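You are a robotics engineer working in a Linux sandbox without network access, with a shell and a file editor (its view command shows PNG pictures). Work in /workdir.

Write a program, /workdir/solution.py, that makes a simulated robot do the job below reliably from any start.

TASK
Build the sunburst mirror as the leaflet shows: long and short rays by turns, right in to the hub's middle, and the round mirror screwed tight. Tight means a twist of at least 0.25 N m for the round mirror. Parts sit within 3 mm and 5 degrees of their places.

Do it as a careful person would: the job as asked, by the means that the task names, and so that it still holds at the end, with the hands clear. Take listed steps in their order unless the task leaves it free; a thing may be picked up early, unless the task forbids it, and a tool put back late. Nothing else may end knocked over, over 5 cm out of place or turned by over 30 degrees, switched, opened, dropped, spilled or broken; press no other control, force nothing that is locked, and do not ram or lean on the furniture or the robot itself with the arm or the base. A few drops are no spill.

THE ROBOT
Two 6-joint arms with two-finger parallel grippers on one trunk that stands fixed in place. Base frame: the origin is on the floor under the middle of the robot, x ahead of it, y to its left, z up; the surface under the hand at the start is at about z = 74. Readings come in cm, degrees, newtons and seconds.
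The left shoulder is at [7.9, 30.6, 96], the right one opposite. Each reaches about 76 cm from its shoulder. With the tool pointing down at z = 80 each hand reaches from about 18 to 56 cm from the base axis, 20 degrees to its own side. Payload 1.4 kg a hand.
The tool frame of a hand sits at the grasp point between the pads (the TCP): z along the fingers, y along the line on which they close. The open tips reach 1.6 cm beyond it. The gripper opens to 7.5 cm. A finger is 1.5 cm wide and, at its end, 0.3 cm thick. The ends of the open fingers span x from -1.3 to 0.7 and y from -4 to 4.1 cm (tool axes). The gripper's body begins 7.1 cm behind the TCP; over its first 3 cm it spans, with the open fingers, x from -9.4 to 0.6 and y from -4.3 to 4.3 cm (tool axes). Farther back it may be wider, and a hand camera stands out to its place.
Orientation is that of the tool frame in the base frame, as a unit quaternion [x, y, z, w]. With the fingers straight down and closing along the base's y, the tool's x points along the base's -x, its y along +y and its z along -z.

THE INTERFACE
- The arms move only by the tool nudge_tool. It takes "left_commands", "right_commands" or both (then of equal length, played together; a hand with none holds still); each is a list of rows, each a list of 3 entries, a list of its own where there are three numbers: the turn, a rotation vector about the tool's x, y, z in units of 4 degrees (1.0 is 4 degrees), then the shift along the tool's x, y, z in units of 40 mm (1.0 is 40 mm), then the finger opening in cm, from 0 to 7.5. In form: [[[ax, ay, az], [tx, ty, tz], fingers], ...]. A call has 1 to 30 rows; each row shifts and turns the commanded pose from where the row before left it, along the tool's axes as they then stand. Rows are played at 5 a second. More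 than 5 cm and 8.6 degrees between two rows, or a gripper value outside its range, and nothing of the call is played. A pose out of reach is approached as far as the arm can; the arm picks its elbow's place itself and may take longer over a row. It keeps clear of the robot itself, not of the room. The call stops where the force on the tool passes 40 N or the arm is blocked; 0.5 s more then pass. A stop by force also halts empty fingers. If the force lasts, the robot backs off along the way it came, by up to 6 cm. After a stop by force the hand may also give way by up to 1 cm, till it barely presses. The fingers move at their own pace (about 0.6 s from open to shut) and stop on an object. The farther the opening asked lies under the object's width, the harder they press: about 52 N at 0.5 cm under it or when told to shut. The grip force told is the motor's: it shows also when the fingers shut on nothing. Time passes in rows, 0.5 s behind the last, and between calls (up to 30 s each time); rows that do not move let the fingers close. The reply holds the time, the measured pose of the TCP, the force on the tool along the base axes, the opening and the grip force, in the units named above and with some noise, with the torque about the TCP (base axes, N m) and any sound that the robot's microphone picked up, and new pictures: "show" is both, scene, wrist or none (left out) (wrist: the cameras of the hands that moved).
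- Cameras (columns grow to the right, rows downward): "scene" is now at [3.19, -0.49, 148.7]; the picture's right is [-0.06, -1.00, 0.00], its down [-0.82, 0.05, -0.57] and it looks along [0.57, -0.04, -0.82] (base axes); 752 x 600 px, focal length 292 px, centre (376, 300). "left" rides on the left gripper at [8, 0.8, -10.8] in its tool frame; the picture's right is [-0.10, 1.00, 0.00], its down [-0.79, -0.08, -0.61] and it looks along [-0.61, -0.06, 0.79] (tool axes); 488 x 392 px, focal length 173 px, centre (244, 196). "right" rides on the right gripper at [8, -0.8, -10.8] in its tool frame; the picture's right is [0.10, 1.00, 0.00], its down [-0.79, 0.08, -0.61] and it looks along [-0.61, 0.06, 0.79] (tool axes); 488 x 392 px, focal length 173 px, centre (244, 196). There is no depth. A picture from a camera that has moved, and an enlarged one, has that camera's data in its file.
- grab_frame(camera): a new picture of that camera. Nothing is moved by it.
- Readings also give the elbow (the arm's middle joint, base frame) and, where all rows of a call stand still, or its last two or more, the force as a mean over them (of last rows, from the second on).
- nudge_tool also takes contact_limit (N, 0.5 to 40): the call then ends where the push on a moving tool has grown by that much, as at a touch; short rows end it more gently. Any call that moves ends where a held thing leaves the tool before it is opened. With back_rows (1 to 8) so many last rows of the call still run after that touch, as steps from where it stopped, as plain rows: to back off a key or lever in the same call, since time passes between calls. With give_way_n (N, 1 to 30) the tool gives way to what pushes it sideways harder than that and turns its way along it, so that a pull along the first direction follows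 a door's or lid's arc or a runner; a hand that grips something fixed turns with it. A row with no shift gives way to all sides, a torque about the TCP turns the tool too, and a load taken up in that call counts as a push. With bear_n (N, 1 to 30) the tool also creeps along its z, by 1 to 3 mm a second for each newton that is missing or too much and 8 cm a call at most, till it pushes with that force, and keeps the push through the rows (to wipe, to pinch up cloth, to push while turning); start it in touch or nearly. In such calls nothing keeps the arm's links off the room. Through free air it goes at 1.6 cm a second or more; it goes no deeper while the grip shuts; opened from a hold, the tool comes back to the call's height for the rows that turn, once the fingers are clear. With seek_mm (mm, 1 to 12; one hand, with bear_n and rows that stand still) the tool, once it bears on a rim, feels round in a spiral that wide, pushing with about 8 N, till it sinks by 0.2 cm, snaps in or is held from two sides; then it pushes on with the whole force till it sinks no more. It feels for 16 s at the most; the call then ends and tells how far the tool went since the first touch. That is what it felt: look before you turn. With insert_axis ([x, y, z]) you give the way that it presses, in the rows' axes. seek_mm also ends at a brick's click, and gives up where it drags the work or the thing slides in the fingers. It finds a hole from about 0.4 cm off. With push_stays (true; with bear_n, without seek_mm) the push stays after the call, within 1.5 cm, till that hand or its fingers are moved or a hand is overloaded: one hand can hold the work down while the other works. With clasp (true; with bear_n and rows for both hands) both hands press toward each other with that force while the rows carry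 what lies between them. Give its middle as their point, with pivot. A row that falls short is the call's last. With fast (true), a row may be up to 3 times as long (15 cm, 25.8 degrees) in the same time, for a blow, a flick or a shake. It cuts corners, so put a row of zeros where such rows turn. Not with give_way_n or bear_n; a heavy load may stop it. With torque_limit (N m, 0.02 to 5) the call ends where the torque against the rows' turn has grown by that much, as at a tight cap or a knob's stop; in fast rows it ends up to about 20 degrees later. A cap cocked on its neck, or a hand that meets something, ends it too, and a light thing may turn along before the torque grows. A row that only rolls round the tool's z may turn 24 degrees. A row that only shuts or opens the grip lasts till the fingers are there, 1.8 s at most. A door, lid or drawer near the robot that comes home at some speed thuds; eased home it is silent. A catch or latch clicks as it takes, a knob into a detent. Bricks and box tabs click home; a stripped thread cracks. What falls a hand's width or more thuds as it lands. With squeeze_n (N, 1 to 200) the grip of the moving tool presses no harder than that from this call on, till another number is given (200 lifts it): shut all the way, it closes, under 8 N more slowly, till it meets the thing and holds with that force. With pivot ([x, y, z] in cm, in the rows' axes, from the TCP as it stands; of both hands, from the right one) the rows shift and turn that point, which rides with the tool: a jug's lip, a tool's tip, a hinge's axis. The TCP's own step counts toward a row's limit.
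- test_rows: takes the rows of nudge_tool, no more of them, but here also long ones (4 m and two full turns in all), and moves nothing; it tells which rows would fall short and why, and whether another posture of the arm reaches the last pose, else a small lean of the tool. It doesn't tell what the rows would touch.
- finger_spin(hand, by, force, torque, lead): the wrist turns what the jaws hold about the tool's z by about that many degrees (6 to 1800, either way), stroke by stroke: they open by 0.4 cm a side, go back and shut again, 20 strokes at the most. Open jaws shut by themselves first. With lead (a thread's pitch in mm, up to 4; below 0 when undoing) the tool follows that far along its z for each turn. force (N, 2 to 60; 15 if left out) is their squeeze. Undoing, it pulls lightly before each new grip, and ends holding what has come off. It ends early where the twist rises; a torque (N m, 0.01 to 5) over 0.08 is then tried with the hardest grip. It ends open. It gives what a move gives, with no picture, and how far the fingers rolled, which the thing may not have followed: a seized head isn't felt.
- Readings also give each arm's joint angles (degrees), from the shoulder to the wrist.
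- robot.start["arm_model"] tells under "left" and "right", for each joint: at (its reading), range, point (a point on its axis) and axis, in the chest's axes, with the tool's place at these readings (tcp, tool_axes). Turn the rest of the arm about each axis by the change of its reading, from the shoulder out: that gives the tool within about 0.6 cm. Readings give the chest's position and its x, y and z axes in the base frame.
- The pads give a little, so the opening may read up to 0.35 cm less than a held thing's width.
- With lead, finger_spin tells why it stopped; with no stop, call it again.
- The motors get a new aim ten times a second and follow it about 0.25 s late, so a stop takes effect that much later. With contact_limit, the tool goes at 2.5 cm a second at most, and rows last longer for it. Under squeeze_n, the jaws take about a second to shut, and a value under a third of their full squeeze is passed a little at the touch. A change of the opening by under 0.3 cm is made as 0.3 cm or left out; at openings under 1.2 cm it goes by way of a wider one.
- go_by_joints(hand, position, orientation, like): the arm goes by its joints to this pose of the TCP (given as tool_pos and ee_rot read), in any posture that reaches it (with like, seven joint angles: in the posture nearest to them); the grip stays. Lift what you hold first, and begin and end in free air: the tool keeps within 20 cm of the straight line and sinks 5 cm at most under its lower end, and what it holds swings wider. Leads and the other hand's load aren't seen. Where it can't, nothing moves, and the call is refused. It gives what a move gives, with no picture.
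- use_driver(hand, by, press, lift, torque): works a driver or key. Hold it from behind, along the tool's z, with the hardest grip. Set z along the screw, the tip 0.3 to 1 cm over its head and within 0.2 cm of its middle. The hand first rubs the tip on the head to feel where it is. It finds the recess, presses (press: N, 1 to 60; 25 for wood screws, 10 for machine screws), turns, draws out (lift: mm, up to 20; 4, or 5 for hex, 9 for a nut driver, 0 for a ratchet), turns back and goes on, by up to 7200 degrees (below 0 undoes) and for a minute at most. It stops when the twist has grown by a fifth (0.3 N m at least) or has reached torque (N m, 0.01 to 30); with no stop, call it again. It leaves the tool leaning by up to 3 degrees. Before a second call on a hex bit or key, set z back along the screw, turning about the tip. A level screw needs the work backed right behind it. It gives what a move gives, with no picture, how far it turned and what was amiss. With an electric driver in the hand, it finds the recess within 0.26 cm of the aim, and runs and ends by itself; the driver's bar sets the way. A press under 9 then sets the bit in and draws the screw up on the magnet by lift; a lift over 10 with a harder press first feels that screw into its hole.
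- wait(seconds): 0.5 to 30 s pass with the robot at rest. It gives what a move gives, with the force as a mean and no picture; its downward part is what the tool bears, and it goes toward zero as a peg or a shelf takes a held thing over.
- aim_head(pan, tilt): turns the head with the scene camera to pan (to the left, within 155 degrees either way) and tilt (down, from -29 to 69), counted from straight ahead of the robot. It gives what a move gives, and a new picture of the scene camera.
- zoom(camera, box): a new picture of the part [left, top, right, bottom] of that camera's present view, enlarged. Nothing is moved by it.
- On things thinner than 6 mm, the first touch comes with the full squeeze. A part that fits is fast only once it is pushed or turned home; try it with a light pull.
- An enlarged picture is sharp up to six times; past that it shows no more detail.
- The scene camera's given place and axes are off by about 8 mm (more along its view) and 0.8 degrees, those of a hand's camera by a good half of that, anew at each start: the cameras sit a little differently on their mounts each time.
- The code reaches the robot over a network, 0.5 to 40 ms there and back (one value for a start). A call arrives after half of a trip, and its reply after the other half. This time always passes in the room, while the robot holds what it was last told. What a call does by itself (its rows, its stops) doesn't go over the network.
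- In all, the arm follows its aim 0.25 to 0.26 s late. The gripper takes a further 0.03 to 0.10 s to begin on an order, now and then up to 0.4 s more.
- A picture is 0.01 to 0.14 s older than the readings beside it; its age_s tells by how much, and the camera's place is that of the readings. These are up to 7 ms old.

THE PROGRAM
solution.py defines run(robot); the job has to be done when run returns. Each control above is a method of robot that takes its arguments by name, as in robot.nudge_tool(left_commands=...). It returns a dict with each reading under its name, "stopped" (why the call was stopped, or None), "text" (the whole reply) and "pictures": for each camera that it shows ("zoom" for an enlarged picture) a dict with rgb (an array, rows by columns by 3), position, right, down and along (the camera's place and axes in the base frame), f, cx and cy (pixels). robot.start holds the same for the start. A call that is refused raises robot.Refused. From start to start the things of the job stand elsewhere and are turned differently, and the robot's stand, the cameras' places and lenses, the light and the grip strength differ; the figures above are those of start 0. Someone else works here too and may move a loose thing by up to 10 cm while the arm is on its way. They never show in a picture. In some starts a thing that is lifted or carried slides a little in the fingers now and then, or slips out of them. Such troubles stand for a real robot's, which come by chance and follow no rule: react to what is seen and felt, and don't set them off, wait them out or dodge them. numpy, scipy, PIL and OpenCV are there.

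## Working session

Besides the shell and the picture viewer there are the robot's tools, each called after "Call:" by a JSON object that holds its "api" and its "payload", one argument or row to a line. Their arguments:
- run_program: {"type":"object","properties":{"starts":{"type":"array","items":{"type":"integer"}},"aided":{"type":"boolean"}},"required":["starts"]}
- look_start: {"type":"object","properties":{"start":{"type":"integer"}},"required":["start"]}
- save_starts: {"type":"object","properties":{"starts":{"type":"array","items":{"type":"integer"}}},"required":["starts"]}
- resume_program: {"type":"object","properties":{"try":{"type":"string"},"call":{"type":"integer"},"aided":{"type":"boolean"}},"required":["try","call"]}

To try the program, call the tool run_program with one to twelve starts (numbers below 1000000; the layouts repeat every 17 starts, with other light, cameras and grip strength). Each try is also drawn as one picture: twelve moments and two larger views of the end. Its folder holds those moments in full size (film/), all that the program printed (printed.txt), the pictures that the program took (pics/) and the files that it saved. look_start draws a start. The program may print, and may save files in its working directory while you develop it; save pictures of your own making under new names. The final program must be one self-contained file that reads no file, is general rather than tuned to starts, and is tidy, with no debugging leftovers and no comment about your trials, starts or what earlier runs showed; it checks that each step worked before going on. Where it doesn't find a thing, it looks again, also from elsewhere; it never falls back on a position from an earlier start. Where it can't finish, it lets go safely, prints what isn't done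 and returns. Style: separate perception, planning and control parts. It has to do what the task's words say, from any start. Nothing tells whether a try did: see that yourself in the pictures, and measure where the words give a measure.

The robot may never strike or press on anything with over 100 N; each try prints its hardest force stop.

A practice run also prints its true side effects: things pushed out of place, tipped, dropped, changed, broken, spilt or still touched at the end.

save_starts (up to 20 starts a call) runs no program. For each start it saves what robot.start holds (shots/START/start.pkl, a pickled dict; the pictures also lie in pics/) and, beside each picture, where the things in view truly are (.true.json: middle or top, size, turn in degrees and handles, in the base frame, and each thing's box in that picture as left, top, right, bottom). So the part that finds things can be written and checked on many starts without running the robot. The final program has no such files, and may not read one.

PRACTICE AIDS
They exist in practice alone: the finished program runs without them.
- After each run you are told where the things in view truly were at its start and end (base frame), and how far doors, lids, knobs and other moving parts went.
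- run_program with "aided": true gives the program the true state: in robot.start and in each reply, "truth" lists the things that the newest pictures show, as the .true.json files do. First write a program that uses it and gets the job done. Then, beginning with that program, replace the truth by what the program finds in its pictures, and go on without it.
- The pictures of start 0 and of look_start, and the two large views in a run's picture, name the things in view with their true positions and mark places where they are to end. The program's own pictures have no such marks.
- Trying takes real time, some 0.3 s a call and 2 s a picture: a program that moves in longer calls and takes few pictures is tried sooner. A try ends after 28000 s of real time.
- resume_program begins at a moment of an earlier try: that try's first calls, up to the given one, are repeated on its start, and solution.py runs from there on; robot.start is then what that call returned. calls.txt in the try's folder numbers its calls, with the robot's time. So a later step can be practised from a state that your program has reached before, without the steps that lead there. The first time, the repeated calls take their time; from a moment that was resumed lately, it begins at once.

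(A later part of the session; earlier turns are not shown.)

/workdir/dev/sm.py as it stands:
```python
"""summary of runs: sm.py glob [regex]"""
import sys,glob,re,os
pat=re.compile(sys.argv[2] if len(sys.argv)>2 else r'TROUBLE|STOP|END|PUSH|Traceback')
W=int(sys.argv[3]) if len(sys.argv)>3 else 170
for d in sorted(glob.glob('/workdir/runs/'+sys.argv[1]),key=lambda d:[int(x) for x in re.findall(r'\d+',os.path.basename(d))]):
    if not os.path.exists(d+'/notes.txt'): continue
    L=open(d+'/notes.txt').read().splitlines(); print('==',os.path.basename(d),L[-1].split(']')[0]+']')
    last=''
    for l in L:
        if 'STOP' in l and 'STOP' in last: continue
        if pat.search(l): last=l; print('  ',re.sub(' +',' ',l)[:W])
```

```bash
cd /workdir/dev; for d in ../runs/039_*; do echo $d; tail -1 $d/notes.txt | cut -c1-400; done; python sm.py '039_*' 'TROUBLE|GAPS|PUSH' 200 | head -60; cat x_dbg.py
```

```text
../runs/039_start11
[793 1283s v196] TRUE hub [36.2, 6.5, 75.7] -44.00 gaps 85:0.03 -147:-0.05 -69:-0.06 8:-0.01 34:0.03 60:-0.00 -17:-0.06 -96:-0.06 -120:-0.04 162:0.02 -172:-0.01 -44:-0.07 136:0.00 111:0.03
../runs/039_start13
[954 1494s v184] TRUE hub [45.8, 3.5, 75.7] -119.00 gaps 165:-0.05 36:0.04 62:0.08 -170:0.02 -144:-0.02 138:0.09 -93:0.51 87:0.01 113:0.00 -68:-0.08 -41:0.09 -118:-0.01 11:-0.03 -16:0.00
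../runs/039_start15
[709 1107s v185] TRUE hub [36.9, 0.2, 75.7] -156.00 gaps 179:-0.10 -103:0.02 127:0.02 -1:0.10 -129:-0.01 -155:-0.06 76:0.09 102:0.08 -26:0.03 -52:0.06 25:0.03 153:-0.02 -77:-0.05 51:0.05
../runs/039_start16
[819 1345s v199] TRUE hub [37.0, 6.7, 75.7] 99.00 gaps 177:0.02 99:0.10 -28:-0.01 48:0.01 -81:-0.08 -3:0.01 74:-0.02 151:-0.05 -132:-0.06 -107:-0.04 23:0.09 -158:0.10 125:0.00 -55:-0.02
== 039_start11 [793 1283s v196]
   [525 842s v153] GAPS [ 0.18 0.04 0.12 0.01 -0.01 -0. 0.02 0. 0.02 -0.01 0.14 0.04 0.06 0.06] [0]
   [531 850s v154] PUSH 0 0.18 left False 1.08 [-0.25 0.06 0.07 0.11 0.57 -0.01]
   [539 869s v156] GAPS [-0.04 0.04 0.12 0.01 -0.01 -0.01 0.01 -0. 0.02 0.01 0.15 0.04 0.06 0.06] [10]
   [546 877s v157] PUSH 10 0.15 left False 1.08 [-0.15 0.02 0.04 0.16 0.44 0. ]
   [555 897s v159] GAPS [-0.04 0.04 0.12 0.01 -0.01 -0.01 0.01 -0. 0.01 0.01 0.03 0.04 0.06 0.06] []
   [602 975s v173] GAPS [-0.04 -0.07 0.3 -0.1 -0.01 -0.04 0.06 -0.01 -0.06 -0.01 0.02 0.02 0.07 0.13] [2]
   [613 995s v174] PUSH 2 0.30 left False 1.08 [-0.17 0.01 0.02 0.15 0.1 0.29]
   [626 1030s v178] GAPS [-0.04 -0.07 0.1 -0.08 0.01 -0.04 0.03 -0.01 -0.07 -0.01 0.02 0.02 0.08 0.04] []
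== 039_start13 [954 1494s v184]
   [504 785s v128] GAPS [-0.08 0.07 0.23 0.06 0.33 0. 0.02 0.01 0.04 0. 0.01 -0.03 0.02 0.01] [2, 4]
   [518 807s v129] PUSH 2 0.23 left False 1.08 [-0.25 -0.01 0.09 0.07 0.81 0.02]
   [533 826s v130] PUSH 4 0.33 left True 1.09 [-0.17 -0.03 0.01 -0.09 0.36 0.05]
   [538 836s v131] GAPS [-0.06 0.09 -0.01 0.08 0.16 0.02 0.02 0.01 0.04 0.01 0.02 -0.05 0.02 0.01] [4]
   [553 857s v132] PUSH 4 0.16 left True 1.09 [-0.1 0.02 -0.02 0.13 0.38 0.03]
   [558 867s v133] GAPS [-0.06 0.09 -0.01 0.09 0.09 0.02 0.03 0.02 0.03 0.02 0.02 -0.04 0.02 0.01] []
   [597 928s v145] GAPS [-0.03 0.03 -0.08 -0. 0.07 -0.02 0.11 1.04 0.16 -0.03 -0.05 -0.07 -0.03 -0.05] [7]
   [610 945s v146] PUSH 7 1.04 left True 1.09 [-0.31 -0.35 -0.01 0.58 0.42 0.17]
   [620 971s v149] GAPS [ 0.02 0.15 0.03 -0.02 0.08 -0. 0.06 0.97 0.12 0.05 0.04 -0.03 -0.03 -0.02] [7]
   [633 989s v150] PUSH 7 0.97 left True 1.09 [-0.3 -0.22 -0.01 0.33 0.27 0.15]
   [649 1038s v154] GAPS [ 0.08 0.11 0.01 -0.04 0.05 -0.02 0.19 0.89 0.88 0.11 0.01 -0.05 1.78 0.03] [7, 8, 12]
   [661 1061s v155] PUSH 7 0.89 left True 1.09 [-0.31 -0.19 -0. 0.13 0.43 -0.02]
   [676 1077s v156] PUSH 8 0.88 left True 1.09 [-0.72 -0.07 -0.01 0.38 0.62 -0.28]
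   [693 1107s v157] PUSH 12 1.78 right False 2.29 [-1.53 0.02 -0.01 -0.1 0.08 -0.19]
   [699 1118s v158] GAPS [-0.02 0.13 0.15 0.26 0.19 0.19 0.12 0.09 0. 0.58 0.44 0.96 -0.17 -0.03] [3, 9, 10, 11]
   [712 1139s v159] PUSH 3 0.26 left False 1.09 [-0.14 0.01 0.02 0.1 -0.05 0.13]
   [728 1161s v160] PUSH 9 0.58 left False 1.09 [-0.61 0.01 -0. 0.09 0.31 0.25]
   [742 1177s v161] PUSH 10 0.44 left False 1.09 [-0.45 -0.02 0.05 0.02 1.19 -0.08]
   [762 1209s v162] PUSH 11 0.96 right True 1.09 [-0.58 -0. 0.02 0.68 0.33 -0.12]
== 039_start15 [709 1107s v185]
   [225 373s v67] TROUBLE a long ray lies where it can't be taken 
   [232 385s v73] TROUBLE a long ray can't be taken as planned 
   [238 391s v78] TROUBLE a long ray lies where it can't be taken 
   [243 391s v83] TROUBLE a long ray lies where it can't be taken 
   [248 391s v88] TROUBLE a long ray lies where it can't be taken 
   [253 391s v93] TROUBLE a long ray lies where it can't be taken 
   [495 780s v156] GAPS [ 0.1 0.22 -0.04 0.06 0.02 0.04 -0.13 0. 0.01 0.01 0.02 0.01 -0. -0.02] [1]
   [507 805s v157] PUSH 1 0.22 left False 1.09 [-0.23 0.03 0.03 0.13 0.43 0.01]
   [513 817s v158] GAPS [ 0.1 -0.02 -0.04 0.06 0.02 0.04 0.02 0.01 -0.13 0.01 0.02 0.01 -0. -0.02] []
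   [548 860s v168] GAPS [ 0.08 -0.08 -0.08 0. -0.01 0.03 0.04 -0.01 -0.01 0.01 0.01 -0.02 -0.01 -0.05] []
== 039_start16 [819 1345s v199]
   [510 862s v157] GAPS [ 0.46 0.14 -0.01 0.17 0.02 0.01 0.01 -0. 0.01 -0.01 0.09 0.03 0.06 0.06] [0, 3]
   [523 882s v158] PUSH 0 0.46 left False 1.09 [-0.45 0.04 0.08 0.28 0.95 0.06]
   [538 900s v159] PUSH 3 0.17 left False 1.09 [-0.15 0.04 0.01 0.09 0.22 0.1 ]
   [543 909s v160] GAPS [ 0.01 0.12 -0.01 0.01 0.04 0.03 0.03 0.01 -0.13 0.01 0.08 0.03 0.04 0.04] []
   [588 988s v176] GAPS [ 0.06 0.14 -0.04 0.02 0.01 0.02 0.07 1.18 0.03 -0.02 0.1 0.03 0.07 0.12] [7]
   [601 1013s v177] PUSH 7 1.18 right True 1.09 [-0.84 0.22 -0.02 -0.49 0.32 0.06]
   [607 1024s v178] GAPS [ 0.06 0.05 -0. -0.04 0.04 0.28 0.32 -0.16 0.09 0.03 0.12 0.04 0.08 0.05] [5, 6]
   [623 1051s v179] PUSH 5 0.28 right False 1.09 [-0.22 -0.03 0.05 -0.16 0.72 0.09]
   [633 1065s v180] PUSH 6 0.32 right False 1.09 [-0.36 -0.04 0.04 -0.14 0.22 0.07]
   [639 1077s v181] GAPS [ 0.04 0.06 -0.01 -0.06 0.04 0.02 0.03 -0.13 0.12 0.01 0.09 0. 0.05 0.05] []
import pickle, base64, zlib
np.set_printoptions(precision=2,suppress=True,linewidth=220)
LOG=[]; TRUTH=[]; NOTES=[]; VIEWS=[]; CTX={}
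def note(*a):
    l=CTX.get('link'); NOTES.append((f"[{l.calls} {l.reply['time_s']:.0f}s v{len(VIEWS)-1}] " if l else '')+' '.join(f'{x:.2f}' if isinstance(x,float) else str(x) for x in a))
    open('notes.txt','a').write(NOTES[-1]+'\n')
def keep(name,obj): pickle.dump(obj,open(name+'.pkl','wb'))
def keep_view(arm,view,picture):
    d=dict(f=view.f,cx=picture['cx'],cy=picture['cy'],pose=view.pose,truth=list(TRUTH),jpg=cv2.imencode('.png',view.rgb[...,::-1])[1])
    if arm is not None: d.update(side=arm.side,q=arm.joints,tool=arm.pose,w=arm.width)
    view.rec=d; keep(f'v{len(VIEWS):03d}',d); VIEWS.append(1)
def checkpoint(name,obj):
    l=CTX['link']; r,p=l.robot,l.reply; l.robot=l.reply=None; open(f'cp_{name}.pkl','wb').write(zlib.compress(pickle.dumps(obj))); l.robot,l.reply=r,p; note('checkpoint',name)
import sys, types
__name__='sol'; sys.modules['sol']=types.ModuleType('sol'); sys.modules['sol'].__getattr__=lambda n,g=globals(): g[n] if n in g else (_ for _ in ()).throw(AttributeError(n))
CP=None
def restore(robot):
    if CP is None: return None
    obj,n=pickle.loads(zlib.decompress(base64.b64decode(CP))),0
    link=obj.hands.link; link.robot=robot; link.reply=robot.start; CTX['link']=link; return obj
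def report():
    h=[t for t in TRUTH if 'hub' in t['name']]
    if h:
        h=h[0]; R=[(flat_distance(t['centre'],h['centre'])-RAY_LENGTH[t['name'].split()[0]]/2-BOSS_RADIUS,t['centre'][2],t['tilt'],bearing(np.subtract(t['centre'],h['centre']))) for t in TRUTH if 'ray' in t['name'] and flat_distance(t['centre'],h['centre'])<12]
        note('TRUE hub',h['centre'],h['yaw'],'gaps',' '.join(f'{b:.0f}:{a:.2f}'+(f'/{z}/{t}' if (z,t%90)!=(75.2,0) else '') for a,z,t,b in R))
def audit(bench):
    report()

def amend_view(view,**k): view.rec.update(k); keep(f'v{len(VIEWS)-1:03d}',view.rec)
def truth_near(kind,pose):
    T=[t for t in TRUTH if t['name'].startswith(kind) and 'centre' in t]
    if kind not in RAYS or not T: return ''
    m=carry(pose,[RAY_LENGTH[kind]/2,0,0]); t=min(T,key=lambda t:flat_distance(t['centre'],m)); return 'true tilt %d dz %.2f'%(t['tilt'],m[2]-t['centre'][2])

def run_dbg(robot):
    try: (restore(robot) or Job(robot)).run()
    finally: keep("log", LOG)
```

Call:
{"api": "run_program", "payload": {
  "starts": [0,1,2,3,5,7],
  "aided": true
}}

```text
start 0: the program ran to its end; ended at 1112 s after 682 calls; force stops 0; side effects: none; picture: runs/040_start0/film.png
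truly, at the start (base frame, cm): slotted hub middle [42.0, -12.9, 75.6], turned 119.0 degrees; long ray middle [28.3, 27.4, 76.0], turned 77.0 degrees; short ray middle [23.0, -28.4, 75.0], turned 88.0 degrees; long ray middle [32.6, 26.4, 76.0], turned 77.0 degrees; short ray middle [31.6, -31.4, 76.0], turned -90.0 degrees; long ray middle [36.8, 25.4, 76.0], turned 77.0 degrees; short ray middle [36.0, -31.4, 76.0], turned -90.0 degrees; long ray middle [41.0, 24.4, 76.0], turned 77.0 degrees; short ray middle [40.3, -31.4, 76.0], turned -90.0 degrees; long ray middle [45.3, 23.5, 76.0], turned 77.0 degrees; short ray middle [44.7, -31.4, 76.0], turned -90.0 degrees; long ray middle [49.5, 22.5, 76.0], turned 77.0 degrees; short ray middle [49.0, -31.4, 76.0], turned -90.0 degrees; long ray middle [53.7, 21.5, 76.0], turned 77.0 degrees; short ray middle [53.4, -31.4, 76.0], turned -90.0 degrees; pearl rimmed plate middle [28.7, -45.8, 75.5], turned 2.0 degrees
truly, at the end (base frame, cm): slotted hub middle [36.1, -2.9, 75.7], turned 116.0 degrees; long ray middle [26.4, -0.9, 75.2], turned 169.0 degrees; short ray middle [32.6, -10.3, 75.2], turned -114.0 degrees; long ray middle [44.0, -8.9, 75.2], turned -36.0 degrees; short ray middle [39.7, -10.2, 75.2], turned -62.0 degrees; long ray middle [36.3, -12.8, 75.2], turned -88.0 degrees; short ray middle [42.4, 2.4, 75.2], turned 41.0 degrees; long ray middle [40.3, 6.2, 75.2], turned 66.0 degrees; short ray middle [35.9, 5.3, 75.2], turned 92.0 degrees; long ray middle [45.8, -0.4, 75.2], turned 15.0 degrees; short ray middle [44.1, -4.6, 75.2], turned -11.0 degrees; long ray middle [28.5, -9.2, 75.2], turned -139.0 degrees; short ray middle [28.1, -4.9, 75.2], turned -165.0 degrees; long ray middle [31.6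, 5.9, 75.2], turned 118.0 degrees; short ray middle [29.6, 2.1, 75.2], turned 144.0 degrees; pearl rimmed plate middle [36.1, -3.0, 76.5], turned 81.0 degrees
Looking again: a short ray isn't where it was seen.
Done: the sunburst mirror is built and screwed tight.

start 1: the program ran to its end; ended at 1197 s after 741 calls; force stops 0; side effects: none; picture: runs/040_start1/film.png
truly, at the start (base frame, cm): slotted hub middle [39.7, 8.7, 75.6], turned 61.0 degrees; long ray middle [26.8, 33.7, 76.0], turned 86.0 degrees; short ray middle [26.4, -21.3, 76.0], turned -92.0 degrees; long ray middle [31.2, 33.4, 76.0], turned 86.0 degrees; short ray middle [31.1, -16.5, 75.8], turned 96.0 degrees; long ray middle [35.5, 33.0, 76.0], turned 86.0 degrees; short ray middle [35.1, -21.6, 76.0], turned -92.0 degrees; long ray middle [39.9, 32.7, 76.0], turned 86.0 degrees; short ray middle [39.5, -21.7, 76.0], turned -92.0 degrees; long ray middle [44.2, 32.4, 76.0], turned 86.0 degrees; short ray middle [43.8, -21.9, 76.0], turned -92.0 degrees; long ray middle [48.5, 32.1, 76.0], turned 86.0 degrees; short ray middle [48.2, -22.0, 76.0], turned -92.0 degrees; long ray middle [53.7, 35.1, 75.9], turned -90.0 degrees; short ray middle [52.5, -22.2, 76.0], turned -92.0 degrees; pearl rimmed plate middle [36.4, -36.0, 75.5], turned -92.0 degrees
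truly, at the end (base frame, cm): slotted hub middle [38.4, 2.9, 75.7], turned 58.0 degrees; long ray middle [43.5, 11.5, 75.2], turned 60.0 degrees; short ray middle [30.3, 1.9, 75.2], turned -171.0 degrees; long ray middle [29.0, 6.0, 75.2], turned 162.0 degrees; short ray middle [45.2, 7.4, 75.2], turned 34.0 degrees; long ray middle [37.5, -6.9, 75.2], turned -94.0 degrees; short ray middle [32.5, 8.6, 75.2], turned 137.0 degrees; long ray middle [48.2, 4.2, 75.2], turned 8.0 degrees; short ray middle [41.2, -4.7, 75.2], turned -68.0 degrees; long ray middle [45.5, -3.9, 75.2], turned -43.0 degrees; short ray middle [34.2, -4.1, 75.2], turned -120.0 degrees; long ray middle [30.1, -2.5, 75.2], turned -146.0 degrees; short ray middle [46.2, 0.4, 75.2], turned -17.0 degrees; long ray middle [35.0, 12.2, 75.2], turned 111.0 degrees; short ray middle [39.2, 11.1, 75.2], turned 86.0 degrees; pearl rimmed plate middle [38.4, 2.9, 76.5], turned -35.0 degrees
Looking again: a round mirror isn't where it was seen.
Done: the sunburst mirror is built and screwed tight.

start 2: the program ran to its end; ended at 874 s after 538 calls; force stops 0; side effects: none; picture: runs/040_start2/film.png
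truly, at the start (base frame, cm): slotted hub middle [32.3, -6.3, 75.6], turned 31.0 degrees; long ray middle [21.3, 29.0, 75.8], turned -85.0 degrees; short ray middle [20.8, -26.7, 76.0], turned -92.0 degrees; long ray middle [25.9, 25.1, 76.0], turned 95.0 degrees; short ray middle [25.1, -26.9, 76.0], turned -92.0 degrees; long ray middle [30.2, 25.4, 76.0], turned 95.0 degrees; short ray middle [29.5, -27.0, 76.0], turned -92.0 degrees; long ray middle [34.6, 25.8, 76.0], turned 95.0 degrees; short ray middle [33.8, -27.2, 76.0], turned -92.0 degrees; long ray middle [38.9, 26.2, 76.0], turned 95.0 degrees; short ray middle [38.2, -27.3, 76.0], turned -92.0 degrees; long ray middle [43.2, 26.6, 76.0], turned 95.0 degrees; short ray middle [42.5, -27.5, 76.0], turned -92.0 degrees; long ray middle [54.0, 26.5, 74.9], turned 87.0 degrees; short ray middle [59.8, -28.7, 75.0], turned 48.0 degrees; pearl rimmed plate middle [33.9, -41.9, 75.5], turned -2.0 degrees
truly, at the end (base frame, cm): slotted hub middle [37.2, -3.0, 75.6], turned 29.0 degrees; long ray middle [38.9, 7.0, 75.2], turned 80.0 degrees; short ray middle [20.8, -26.7, 76.0], turned -92.0 degrees; long ray middle [30.7, 4.5, 75.2], turned 130.0 degrees; short ray middle [30.0, -6.9, 75.2], turned -152.0 degrees; long ray middle [27.3, -3.4, 75.2], turned -178.0 degrees; short ray middle [35.0, 5.0, 75.2], turned 105.0 degrees; long ray middle [46.1, 2.1, 75.2], turned 31.0 degrees; short ray middle [42.7, -9.0, 75.2], turned -47.0 degrees; long ray middle [31.6, -11.1, 75.2], turned -124.0 degrees; short ray middle [35.9, -11.1, 75.2], turned -100.0 degrees; long ray middle [40.1, -12.4, 75.2], turned -73.0 degrees; short ray middle [45.5, -2.5, 75.2], turned 3.0 degrees; long ray middle [46.6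, -6.7, 75.2], turned -21.0 degrees; short ray middle [42.0, 3.7, 75.2], turned 54.0 degrees; pearl rimmed plate middle [33.9, -41.9, 75.5], turned -2.0 degrees
Looking again: a short ray can't be taken as planned.
Looking again: a short ray lies where it can't be taken.
Looking again: a short ray lies where it can't be taken.
Looking again: a short ray lies where it can't be taken.
Looking again: a short ray lies where it can't be taken.
Looking again: a short ray lies where it can't be taken.
Looking again: a short ray lies where it can't be taken.
Looking again: a short ray lies where it can't be taken.
Looking again: a short ray lies where it can't be taken.
Not done, still to go on the hub: 1 x short ray, 1 x pearl plate, 1 x round mirror

start 3: the program ran to its end; ended at 1268 s after 736 calls; force stops 0; side effects: none; picture: runs/040_start3/film.png
truly, at the start (base frame, cm): slotted hub middle [43.9, 10.4, 75.6], turned -73.0 degrees; long ray middle [28.2, 37.5, 76.0], turned 92.0 degrees; short ray middle [30.3, 3.8, 75.0], turned -84.0 degrees; long ray middle [32.6, 37.6, 76.0], turned 92.0 degrees; short ray middle [31.6, -16.4, 76.0], turned -90.0 degrees; long ray middle [36.9, 37.8, 76.0], turned 92.0 degrees; short ray middle [36.0, -16.4, 76.0], turned -90.0 degrees; long ray middle [41.2, 38.0, 76.0], turned 92.0 degrees; short ray middle [40.3, -16.4, 76.0], turned -90.0 degrees; long ray middle [45.6, 38.2, 76.0], turned 92.0 degrees; short ray middle [48.4, -6.3, 75.0], turned 110.0 degrees; long ray middle [49.9, 38.3, 76.0], turned 92.0 degrees; short ray middle [49.0, -16.4, 76.0], turned -90.0 degrees; long ray middle [54.3, 38.5, 76.0], turned 92.0 degrees; short ray middle [53.4, -16.4, 76.0], turned -90.0 degrees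; pearl rimmed plate middle [32.7, -31.7, 75.5], turned -161.0 degrees
truly, at the end (base frame, cm): slotted hub middle [36.1, 7.2, 75.7], turned -76.0 degrees; long ray middle [44.8, 11.8, 75.2], turned 29.0 degrees; short ray middle [41.0, 13.8, 75.2], turned 55.0 degrees; long ray middle [38.7, -2.3, 75.2], turned -74.0 degrees; short ray middle [44.3, 7.5, 75.2], turned 3.0 degrees; long ray middle [30.2, -0.7, 75.2], turned -126.0 degrees; short ray middle [28.9, 3.4, 75.2], turned -151.0 degrees; long ray middle [29.7, 14.7, 75.2], turned 132.0 degrees; short ray middle [34.6, -0.8, 75.2], turned -100.0 degrees; long ray middle [26.2, 6.8, 75.2], turned -177.0 degrees; short ray middle [34.0, 15.1, 75.2], turned 106.0 degrees; long ray middle [37.9, 16.9, 75.2], turned 80.0 degrees; short ray middle [28.6, 10.5, 75.2], turned 157.0 degrees; long ray middle [45.2, 3.3, 75.2], turned -22.0 degrees; short ray middle [41.4, 1.0, 75.2], turned -49.0 degrees; pearl rimmed plate middle [36.2, 7.2, 76.5], turned -138.0 degrees
Done: the sunburst mirror is built and screwed tight.

start 5: the program ran to its end; ended at 1273 s after 770 calls; force stops 0; side effects: none; picture: runs/040_start5/film.png
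truly, at the start (base frame, cm): slotted hub middle [46.2, -5.6, 75.6], turned 26.0 degrees; long ray middle [27.6, 29.0, 76.0], turned 87.0 degrees; short ray middle [27.3, -26.4, 76.0], turned -90.0 degrees; long ray middle [31.9, 28.8, 76.0], turned 87.0 degrees; short ray middle [26.8, -17.1, 75.0], turned -10.0 degrees; long ray middle [36.2, 28.6, 76.0], turned 87.0 degrees; short ray middle [36.0, -26.4, 76.0], turned -90.0 degrees; long ray middle [40.6, 28.4, 76.0], turned 87.0 degrees; short ray middle [40.3, -26.4, 76.0], turned -90.0 degrees; long ray middle [44.9, 28.2, 76.0], turned 87.0 degrees; short ray middle [44.7, -26.4, 76.0], turned -90.0 degrees; long ray middle [49.3, 27.9, 76.0], turned 87.0 degrees; short ray middle [51.3, -36.8, 75.8], turned 102.0 degrees; long ray middle [62.7, 26.3, 74.9], turned -30.0 degrees; short ray middle [53.4, -26.4, 76.0], turned -90.0 degrees; pearl rimmed plate middle [37.8, -40.8, 75.5], turned -90.0 degrees
truly, at the end (base frame, cm): slotted hub middle [38.9, -0.2, 75.7], turned 24.0 degrees; long ray middle [48.8, -0.3, 75.2], turned 0.0 degrees; short ray middle [40.9, 7.9, 75.2], turned 77.0 degrees; long ray middle [36.8, 9.5, 75.2], turned 103.0 degrees; short ray middle [40.6, -8.2, 75.2], turned -77.0 degrees; long ray middle [30.0, 4.2, 75.2], turned 154.0 degrees; short ray middle [30.7, -0.1, 75.2], turned -180.0 degrees; long ray middle [29.9, -4.3, 75.2], turned -154.0 degrees; short ray middle [33.9, 6.3, 75.2], turned 129.0 degrees; long ray middle [36.6, -9.8, 75.2], turned -103.0 degrees; short ray middle [46.4, -3.9, 75.2], turned -26.0 degrees; long ray middle [45.2, 7.6, 75.2], turned 52.0 degrees; short ray middle [33.7, -6.5, 75.2], turned -128.0 degrees; long ray middle [45.0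, -8.0, 75.2], turned -51.0 degrees; short ray middle [46.3, 3.2, 75.2], turned 26.0 degrees; pearl rimmed plate middle [38.8, -0.2, 76.5], turned -35.0 degrees
Looking again: a long ray isn't where it was seen.
Done: the sunburst mirror is built and screwed tight.

start 7: the program ran to its end; ended at 1431 s after 902 calls; force stops 0; side effects: none; picture: runs/040_start7/film.png
truly, at the start (base frame, cm): slotted hub middle [46.7, -1.4, 75.6], turned -41.0 degrees; long ray middle [28.8, 21.1, 76.0], turned 107.0 degrees; short ray middle [24.8, -28.4, 75.7], turned 113.0 degrees; long ray middle [32.9, 22.3, 76.0], turned 107.0 degrees; short ray middle [31.7, -27.1, 76.0], turned -95.0 degrees; long ray middle [37.1, 23.6, 76.0], turned 107.0 degrees; short ray middle [36.0, -31.4, 76.0], turned -90.0 degrees; long ray middle [41.3, 24.8, 76.0], turned 107.0 degrees; short ray middle [40.4, -31.4, 76.0], turned -90.0 degrees; long ray middle [45.4, 26.1, 76.0], turned 107.0 degrees; short ray middle [44.7, -31.4, 76.0], turned -90.0 degrees; long ray middle [49.6, 27.4, 76.0], turned 107.0 degrees; short ray middle [49.1, -31.4, 76.0], turned -90.0 degrees; long ray middle [53.7, 28.6, 76.0], turned 107.0 degrees; short ray middle [67.7, -33.7, 75.0], turned 100.0 degrees; pearl rimmed plate middle [44.9, -46.7, 75.5], turned 143.0 degrees
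truly, at the end (base frame, cm): slotted hub middle [37.1, -2.8, 75.7], turned -42.0 degrees; long ray middle [41.0, -12.0, 75.2], turned -66.0 degrees; short ray middle [29.2, -0.6, 75.2], turned 165.0 degrees; long ray middle [46.7, -5.5, 75.2], turned -14.0 degrees; short ray middle [30.5, -7.6, 75.2], turned -143.0 degrees; long ray middle [27.4, -4.6, 75.2], turned -169.0 degrees; short ray middle [41.1, 4.4, 75.2], turned 63.0 degrees; long ray middle [37.6, 7.1, 75.2], turned 88.0 degrees; short ray middle [45.2, -1.4, 75.2], turned 11.0 degrees; long ray middle [29.7, 3.7, 75.2], turned 139.0 degrees; short ray middle [36.7, -11.0, 75.2], turned -92.0 degrees; long ray middle [45.1, 3.0, 75.2], turned 37.0 degrees; short ray middle [33.9, 4.7, 75.2], turned 114.0 degrees; long ray middle [32.5, -11.5, 75.2], turned -117.0 degrees; short ray middle [43.3, -8.3, 75.2], turned -41.0 degrees; pearl rimmed plate middle [37.1, -2.9, 76.5], turned -149.0 degrees
Done: the sunburst mirror is built and screwed tight.
```

```bash
cd /workdir/dev; for d in ../runs/040_*; do echo $d; tail -1 $d/notes.txt | cut -c1-400; done; python sm.py '040_*' 'TROUBLE|GAPS|PUSH' 160 | head -70
```

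```text
../runs/040_start0
[682 1112s v185] TRUE hub [36.1, -2.9, 75.7] 116.00 gaps 168:0.00 -115:-0.01 -37:0.02 -64:-0.06 -89:0.00 40:0.03 65:0.12 91:0.00 14:0.12 -12:-0.02 -140:-0.03 -166:0.05 117:-0.02 142:0.00
../runs/040_start1
[741 1196s v188] TRUE hub [38.4, 2.9, 75.7] 58.00 gaps 59:0.10 -173:-0.04 162:-0.00 33:-0.05 -95:-0.06 136:0.00 8:-0.01 -70:-0.10 -44:-0.07 -121:-0.04 -147:0.00 -18:-0.01 110:0.00 84:0.04
../runs/040_start2
[538 848s v176] TRUE hub [37.2, -3.0, 75.6] 29.00 gaps 80:0.24 131:0.02 -152:-0.01 -178:0.01 105:0.10 30:0.36 -47:-0.06 -125:-0.05 -99:0.00 -73:-0.06 3:0.12 -21:0.20 54:0.04
../runs/040_start3
[736 1267s v197] TRUE hub [36.1, 7.2, 75.7] -76.00 gaps 28:-0.06 53:0.02 -75:-0.05 2:0.01 -127:-0.04 -152:-0.06 130:-0.04 -101:-0.06 -178:0.01 105:-0.03 79:-0.03 156:-0.01 -23:0.00 -49:-0.04
../runs/040_start5
[770 1272s v192] TRUE hub [38.9, -0.2, 75.7] 24.00 gaps -1:0.00 76:0.14 102:0.02 -78:-0.02 154:0.03 179:0.00 -156:-0.01 128:0.00 -103:-0.03 -26:0.16 51:0.13 -130:-0.03 -52:0.00 25:-0.06
../runs/040_start7
[902 1430s v199] TRUE hub [37.1, -2.8, 75.7] -42.00 gaps -67:0.09 164:0.00 -16:0.07 -144:-0.04 -169:-0.03 61:0.04 87:0.01 10:0.02 139:-0.05 -93:0.01 36:-0.02 113:-0.05 -118:-0.06 -42:0.09
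== 040_start0 [682 1112s v185]
   [322 574s v111] TROUBLE a short ray isn't where it was seen 
   [485 822s v157] GAPS [-0.02 0.11 -0.03 0.03 0.02 0.02 0.02 0.01 -0.1 0.02 0.02 -0.05 -0.01 0.08] []
   [516 863s v167] GAPS [ 0.04 0.17 -0.02 -0.04 -0.04 -0.03 0.1 0. -0.07 0.01 0.09 0.01 0.03 0.17] []
== 040_start1 [741 1196s v188]
   [474 812s v149] GAPS [ 0.27 -0.04 0.07 -0.04 0.06 0.04 0.02 0.02 -0. 0.01 0.22 0.04 -0. -0.04] [0, 10]
   [486 832s v150] PUSH 0 0.27 left False 1.09 [-0.32 0.04 0.09 -0.13 0.93 0. ]
   [504 854s v151] PUSH 10 0.22 left False 1.09 [-0.22 0.06 0.03 0.07 0.44 -0.08]
   [510 866s v152] GAPS [-0.02 -0.02 0.07 -0.04 0.05 0.03 0.01 -0.12 -0.01 0.01 0.04 0.04 0.01 -0.02] []
   [547 914s v163] GAPS [ 0.09 0.02 0.04 -0.07 -0.03 -0.01 -0. -0.07 0.01 0. 0.04 0.07 0.09 0.09] []
   [549 920s v164] TROUBLE a round mirror isn't where it was seen 
   [556 924s v170] GAPS [ 0.1 0.03 0.05 -0.07 -0.03 -0.01 -0. -0.06 0.01 0.01 0.04 0.06 0.09 0.09] []
== 040_start2 [538 848s v176]
   [497 843s v136] TROUBLE a short ray can't be taken as planned 
   [503 848s v141] TROUBLE a short ray lies where it can't be taken 
   [508 848s v146] TROUBLE a short ray lies where it can't be taken 
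   [513 848s v151] TROUBLE a short ray lies where it can't be taken 
   [518 848s v156] TROUBLE a short ray lies where it can't be taken 
   [523 848s v161] TROUBLE a short ray lies where it can't be taken 
   [528 848s v166] TROUBLE a short ray lies where it can't be taken 
   [533 848s v171] TROUBLE a short ray lies where it can't be taken 
   [538 848s v176] TROUBLE a short ray lies where it can't be taken 
== 040_start3 [736 1267s v197]
   [487 874s v158] GAPS [ 0.01 0.05 0.03 0.02 0.06 0. 0.02 0.01 0.01 -0. 0.39 -0.02 0.01 0.03] [10]
   [497 884s v159] PUSH 10 0.39 left False 1.08 [-0.45 0.02 0.05 -0.69 0.3 -0.1 ]
   [513 922s v164] GAPS [ 0. 0.01 0.01 0.01 0.01 -0. 0.02 0.04 0.04 0.04 0.04 0.02 0. 0.02] []
   [562 1003s v179] GAPS [ 0.02 0.02 0.04 -0. -0.03 -0.05 -0.07 0.06 -0.07 -0.02 -0.01 -0.02 -0.03 -0.01] []
== 040_start5 [770 1272s v192]
   [255 465s v88] TROUBLE a long ray isn't where it was seen 
   [528 894s v159] GAPS [ 0.16 -0.07 0.14 0.06 0.07 0.02 -0. -0.02 -0. 0.02 0. -0.01 -0.01 0.13] [0]
   [542 921s v160] PUSH 0 0.16 left False 1.08 [-0.11 -0.02 0.04 0.05 0.21 0.12]
   [548 932s v161] GAPS [ 0.02 -0.06 0.16 0.07 0.08 0.03 0. -0.12 -0. 0.02 0.01 -0. -0.02 0.12] [2]
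   [559 950s v162] PUSH 2 0.16 left False 1.10 [-0.16 0.01 0.03 -0.03 0.24 -0.28]
   [569 974s v165] GAPS [ 0.01 -0.06 0.01 0.08 0.09 0.03 0.01 -0. -0.01 0.02 -0. -0.01 -0.03 0.11] []
   [601 1017s v175] GAPS [-0.06 -0.09 -0.06 0.04 0.05 0.01 0. -0.09 0. 0.01 -0.01 -0.02 -0.08 0.09] []
== 040_start7 [902 1430s v199]
   [564 931s v157] GAPS [ 0.02 0.15 0.05 0.3 0.03 -0.08 0.17 -0.03 0.18 -0.03 -0.03 0.24 0.01 0.53] [3, 6, 8, 11, 13]
   [579 950s v158] PUSH 3 0.30 right False 1.08 [-0.23 -0.02 0.06 -0.31 0.7 0.02]
   [599 982s v159] PUSH 6 0.17 left True 1.08 [-0.15 -0.03 -0. -0.08 0.32 -0.21]
   [608 995s v160] PUSH 8 0.18 left False 1.08 [-0.21 0.05 0.03 0.17 0.6 0.09]
   [624 1022s v161] PUSH 11 0.24 right False 1.08 [-0.24 -0.01 0.05 0.01 0.42 -0.06]
   [645 1046s v162] PUSH 13 0.53 right False 1.12 [-0.51 -0.04 0.12 -0.32 0.98 -0.08]
   [659 1080s v166] GAPS [ 0.01 0.17 0.06 0. 0.08 0.01 -0.12 -0.01 -0. -0.01 -0.03 0. 0.02 0.07] [1]
   [677 1107s v167] PUSH 1 0.17 left False 1.08 [-0.23 -0.01 0.08 0.28 0.53 0.28]
   [683 1118s v168] GAPS [ 0.01 0. 0.05 -0.03 0.08 0. -0.13 -0.02 -0.02 -0.02 -0.02 -0. 0.03 0.07] []
   [730 1175s v180] GAPS [ 0.01 -0.08 -0.01 -0.03 -0.03 -0.04 -0.13 -0.03 0.11 -0.01 0.03 0.03 0.07 0.1 ] []
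```

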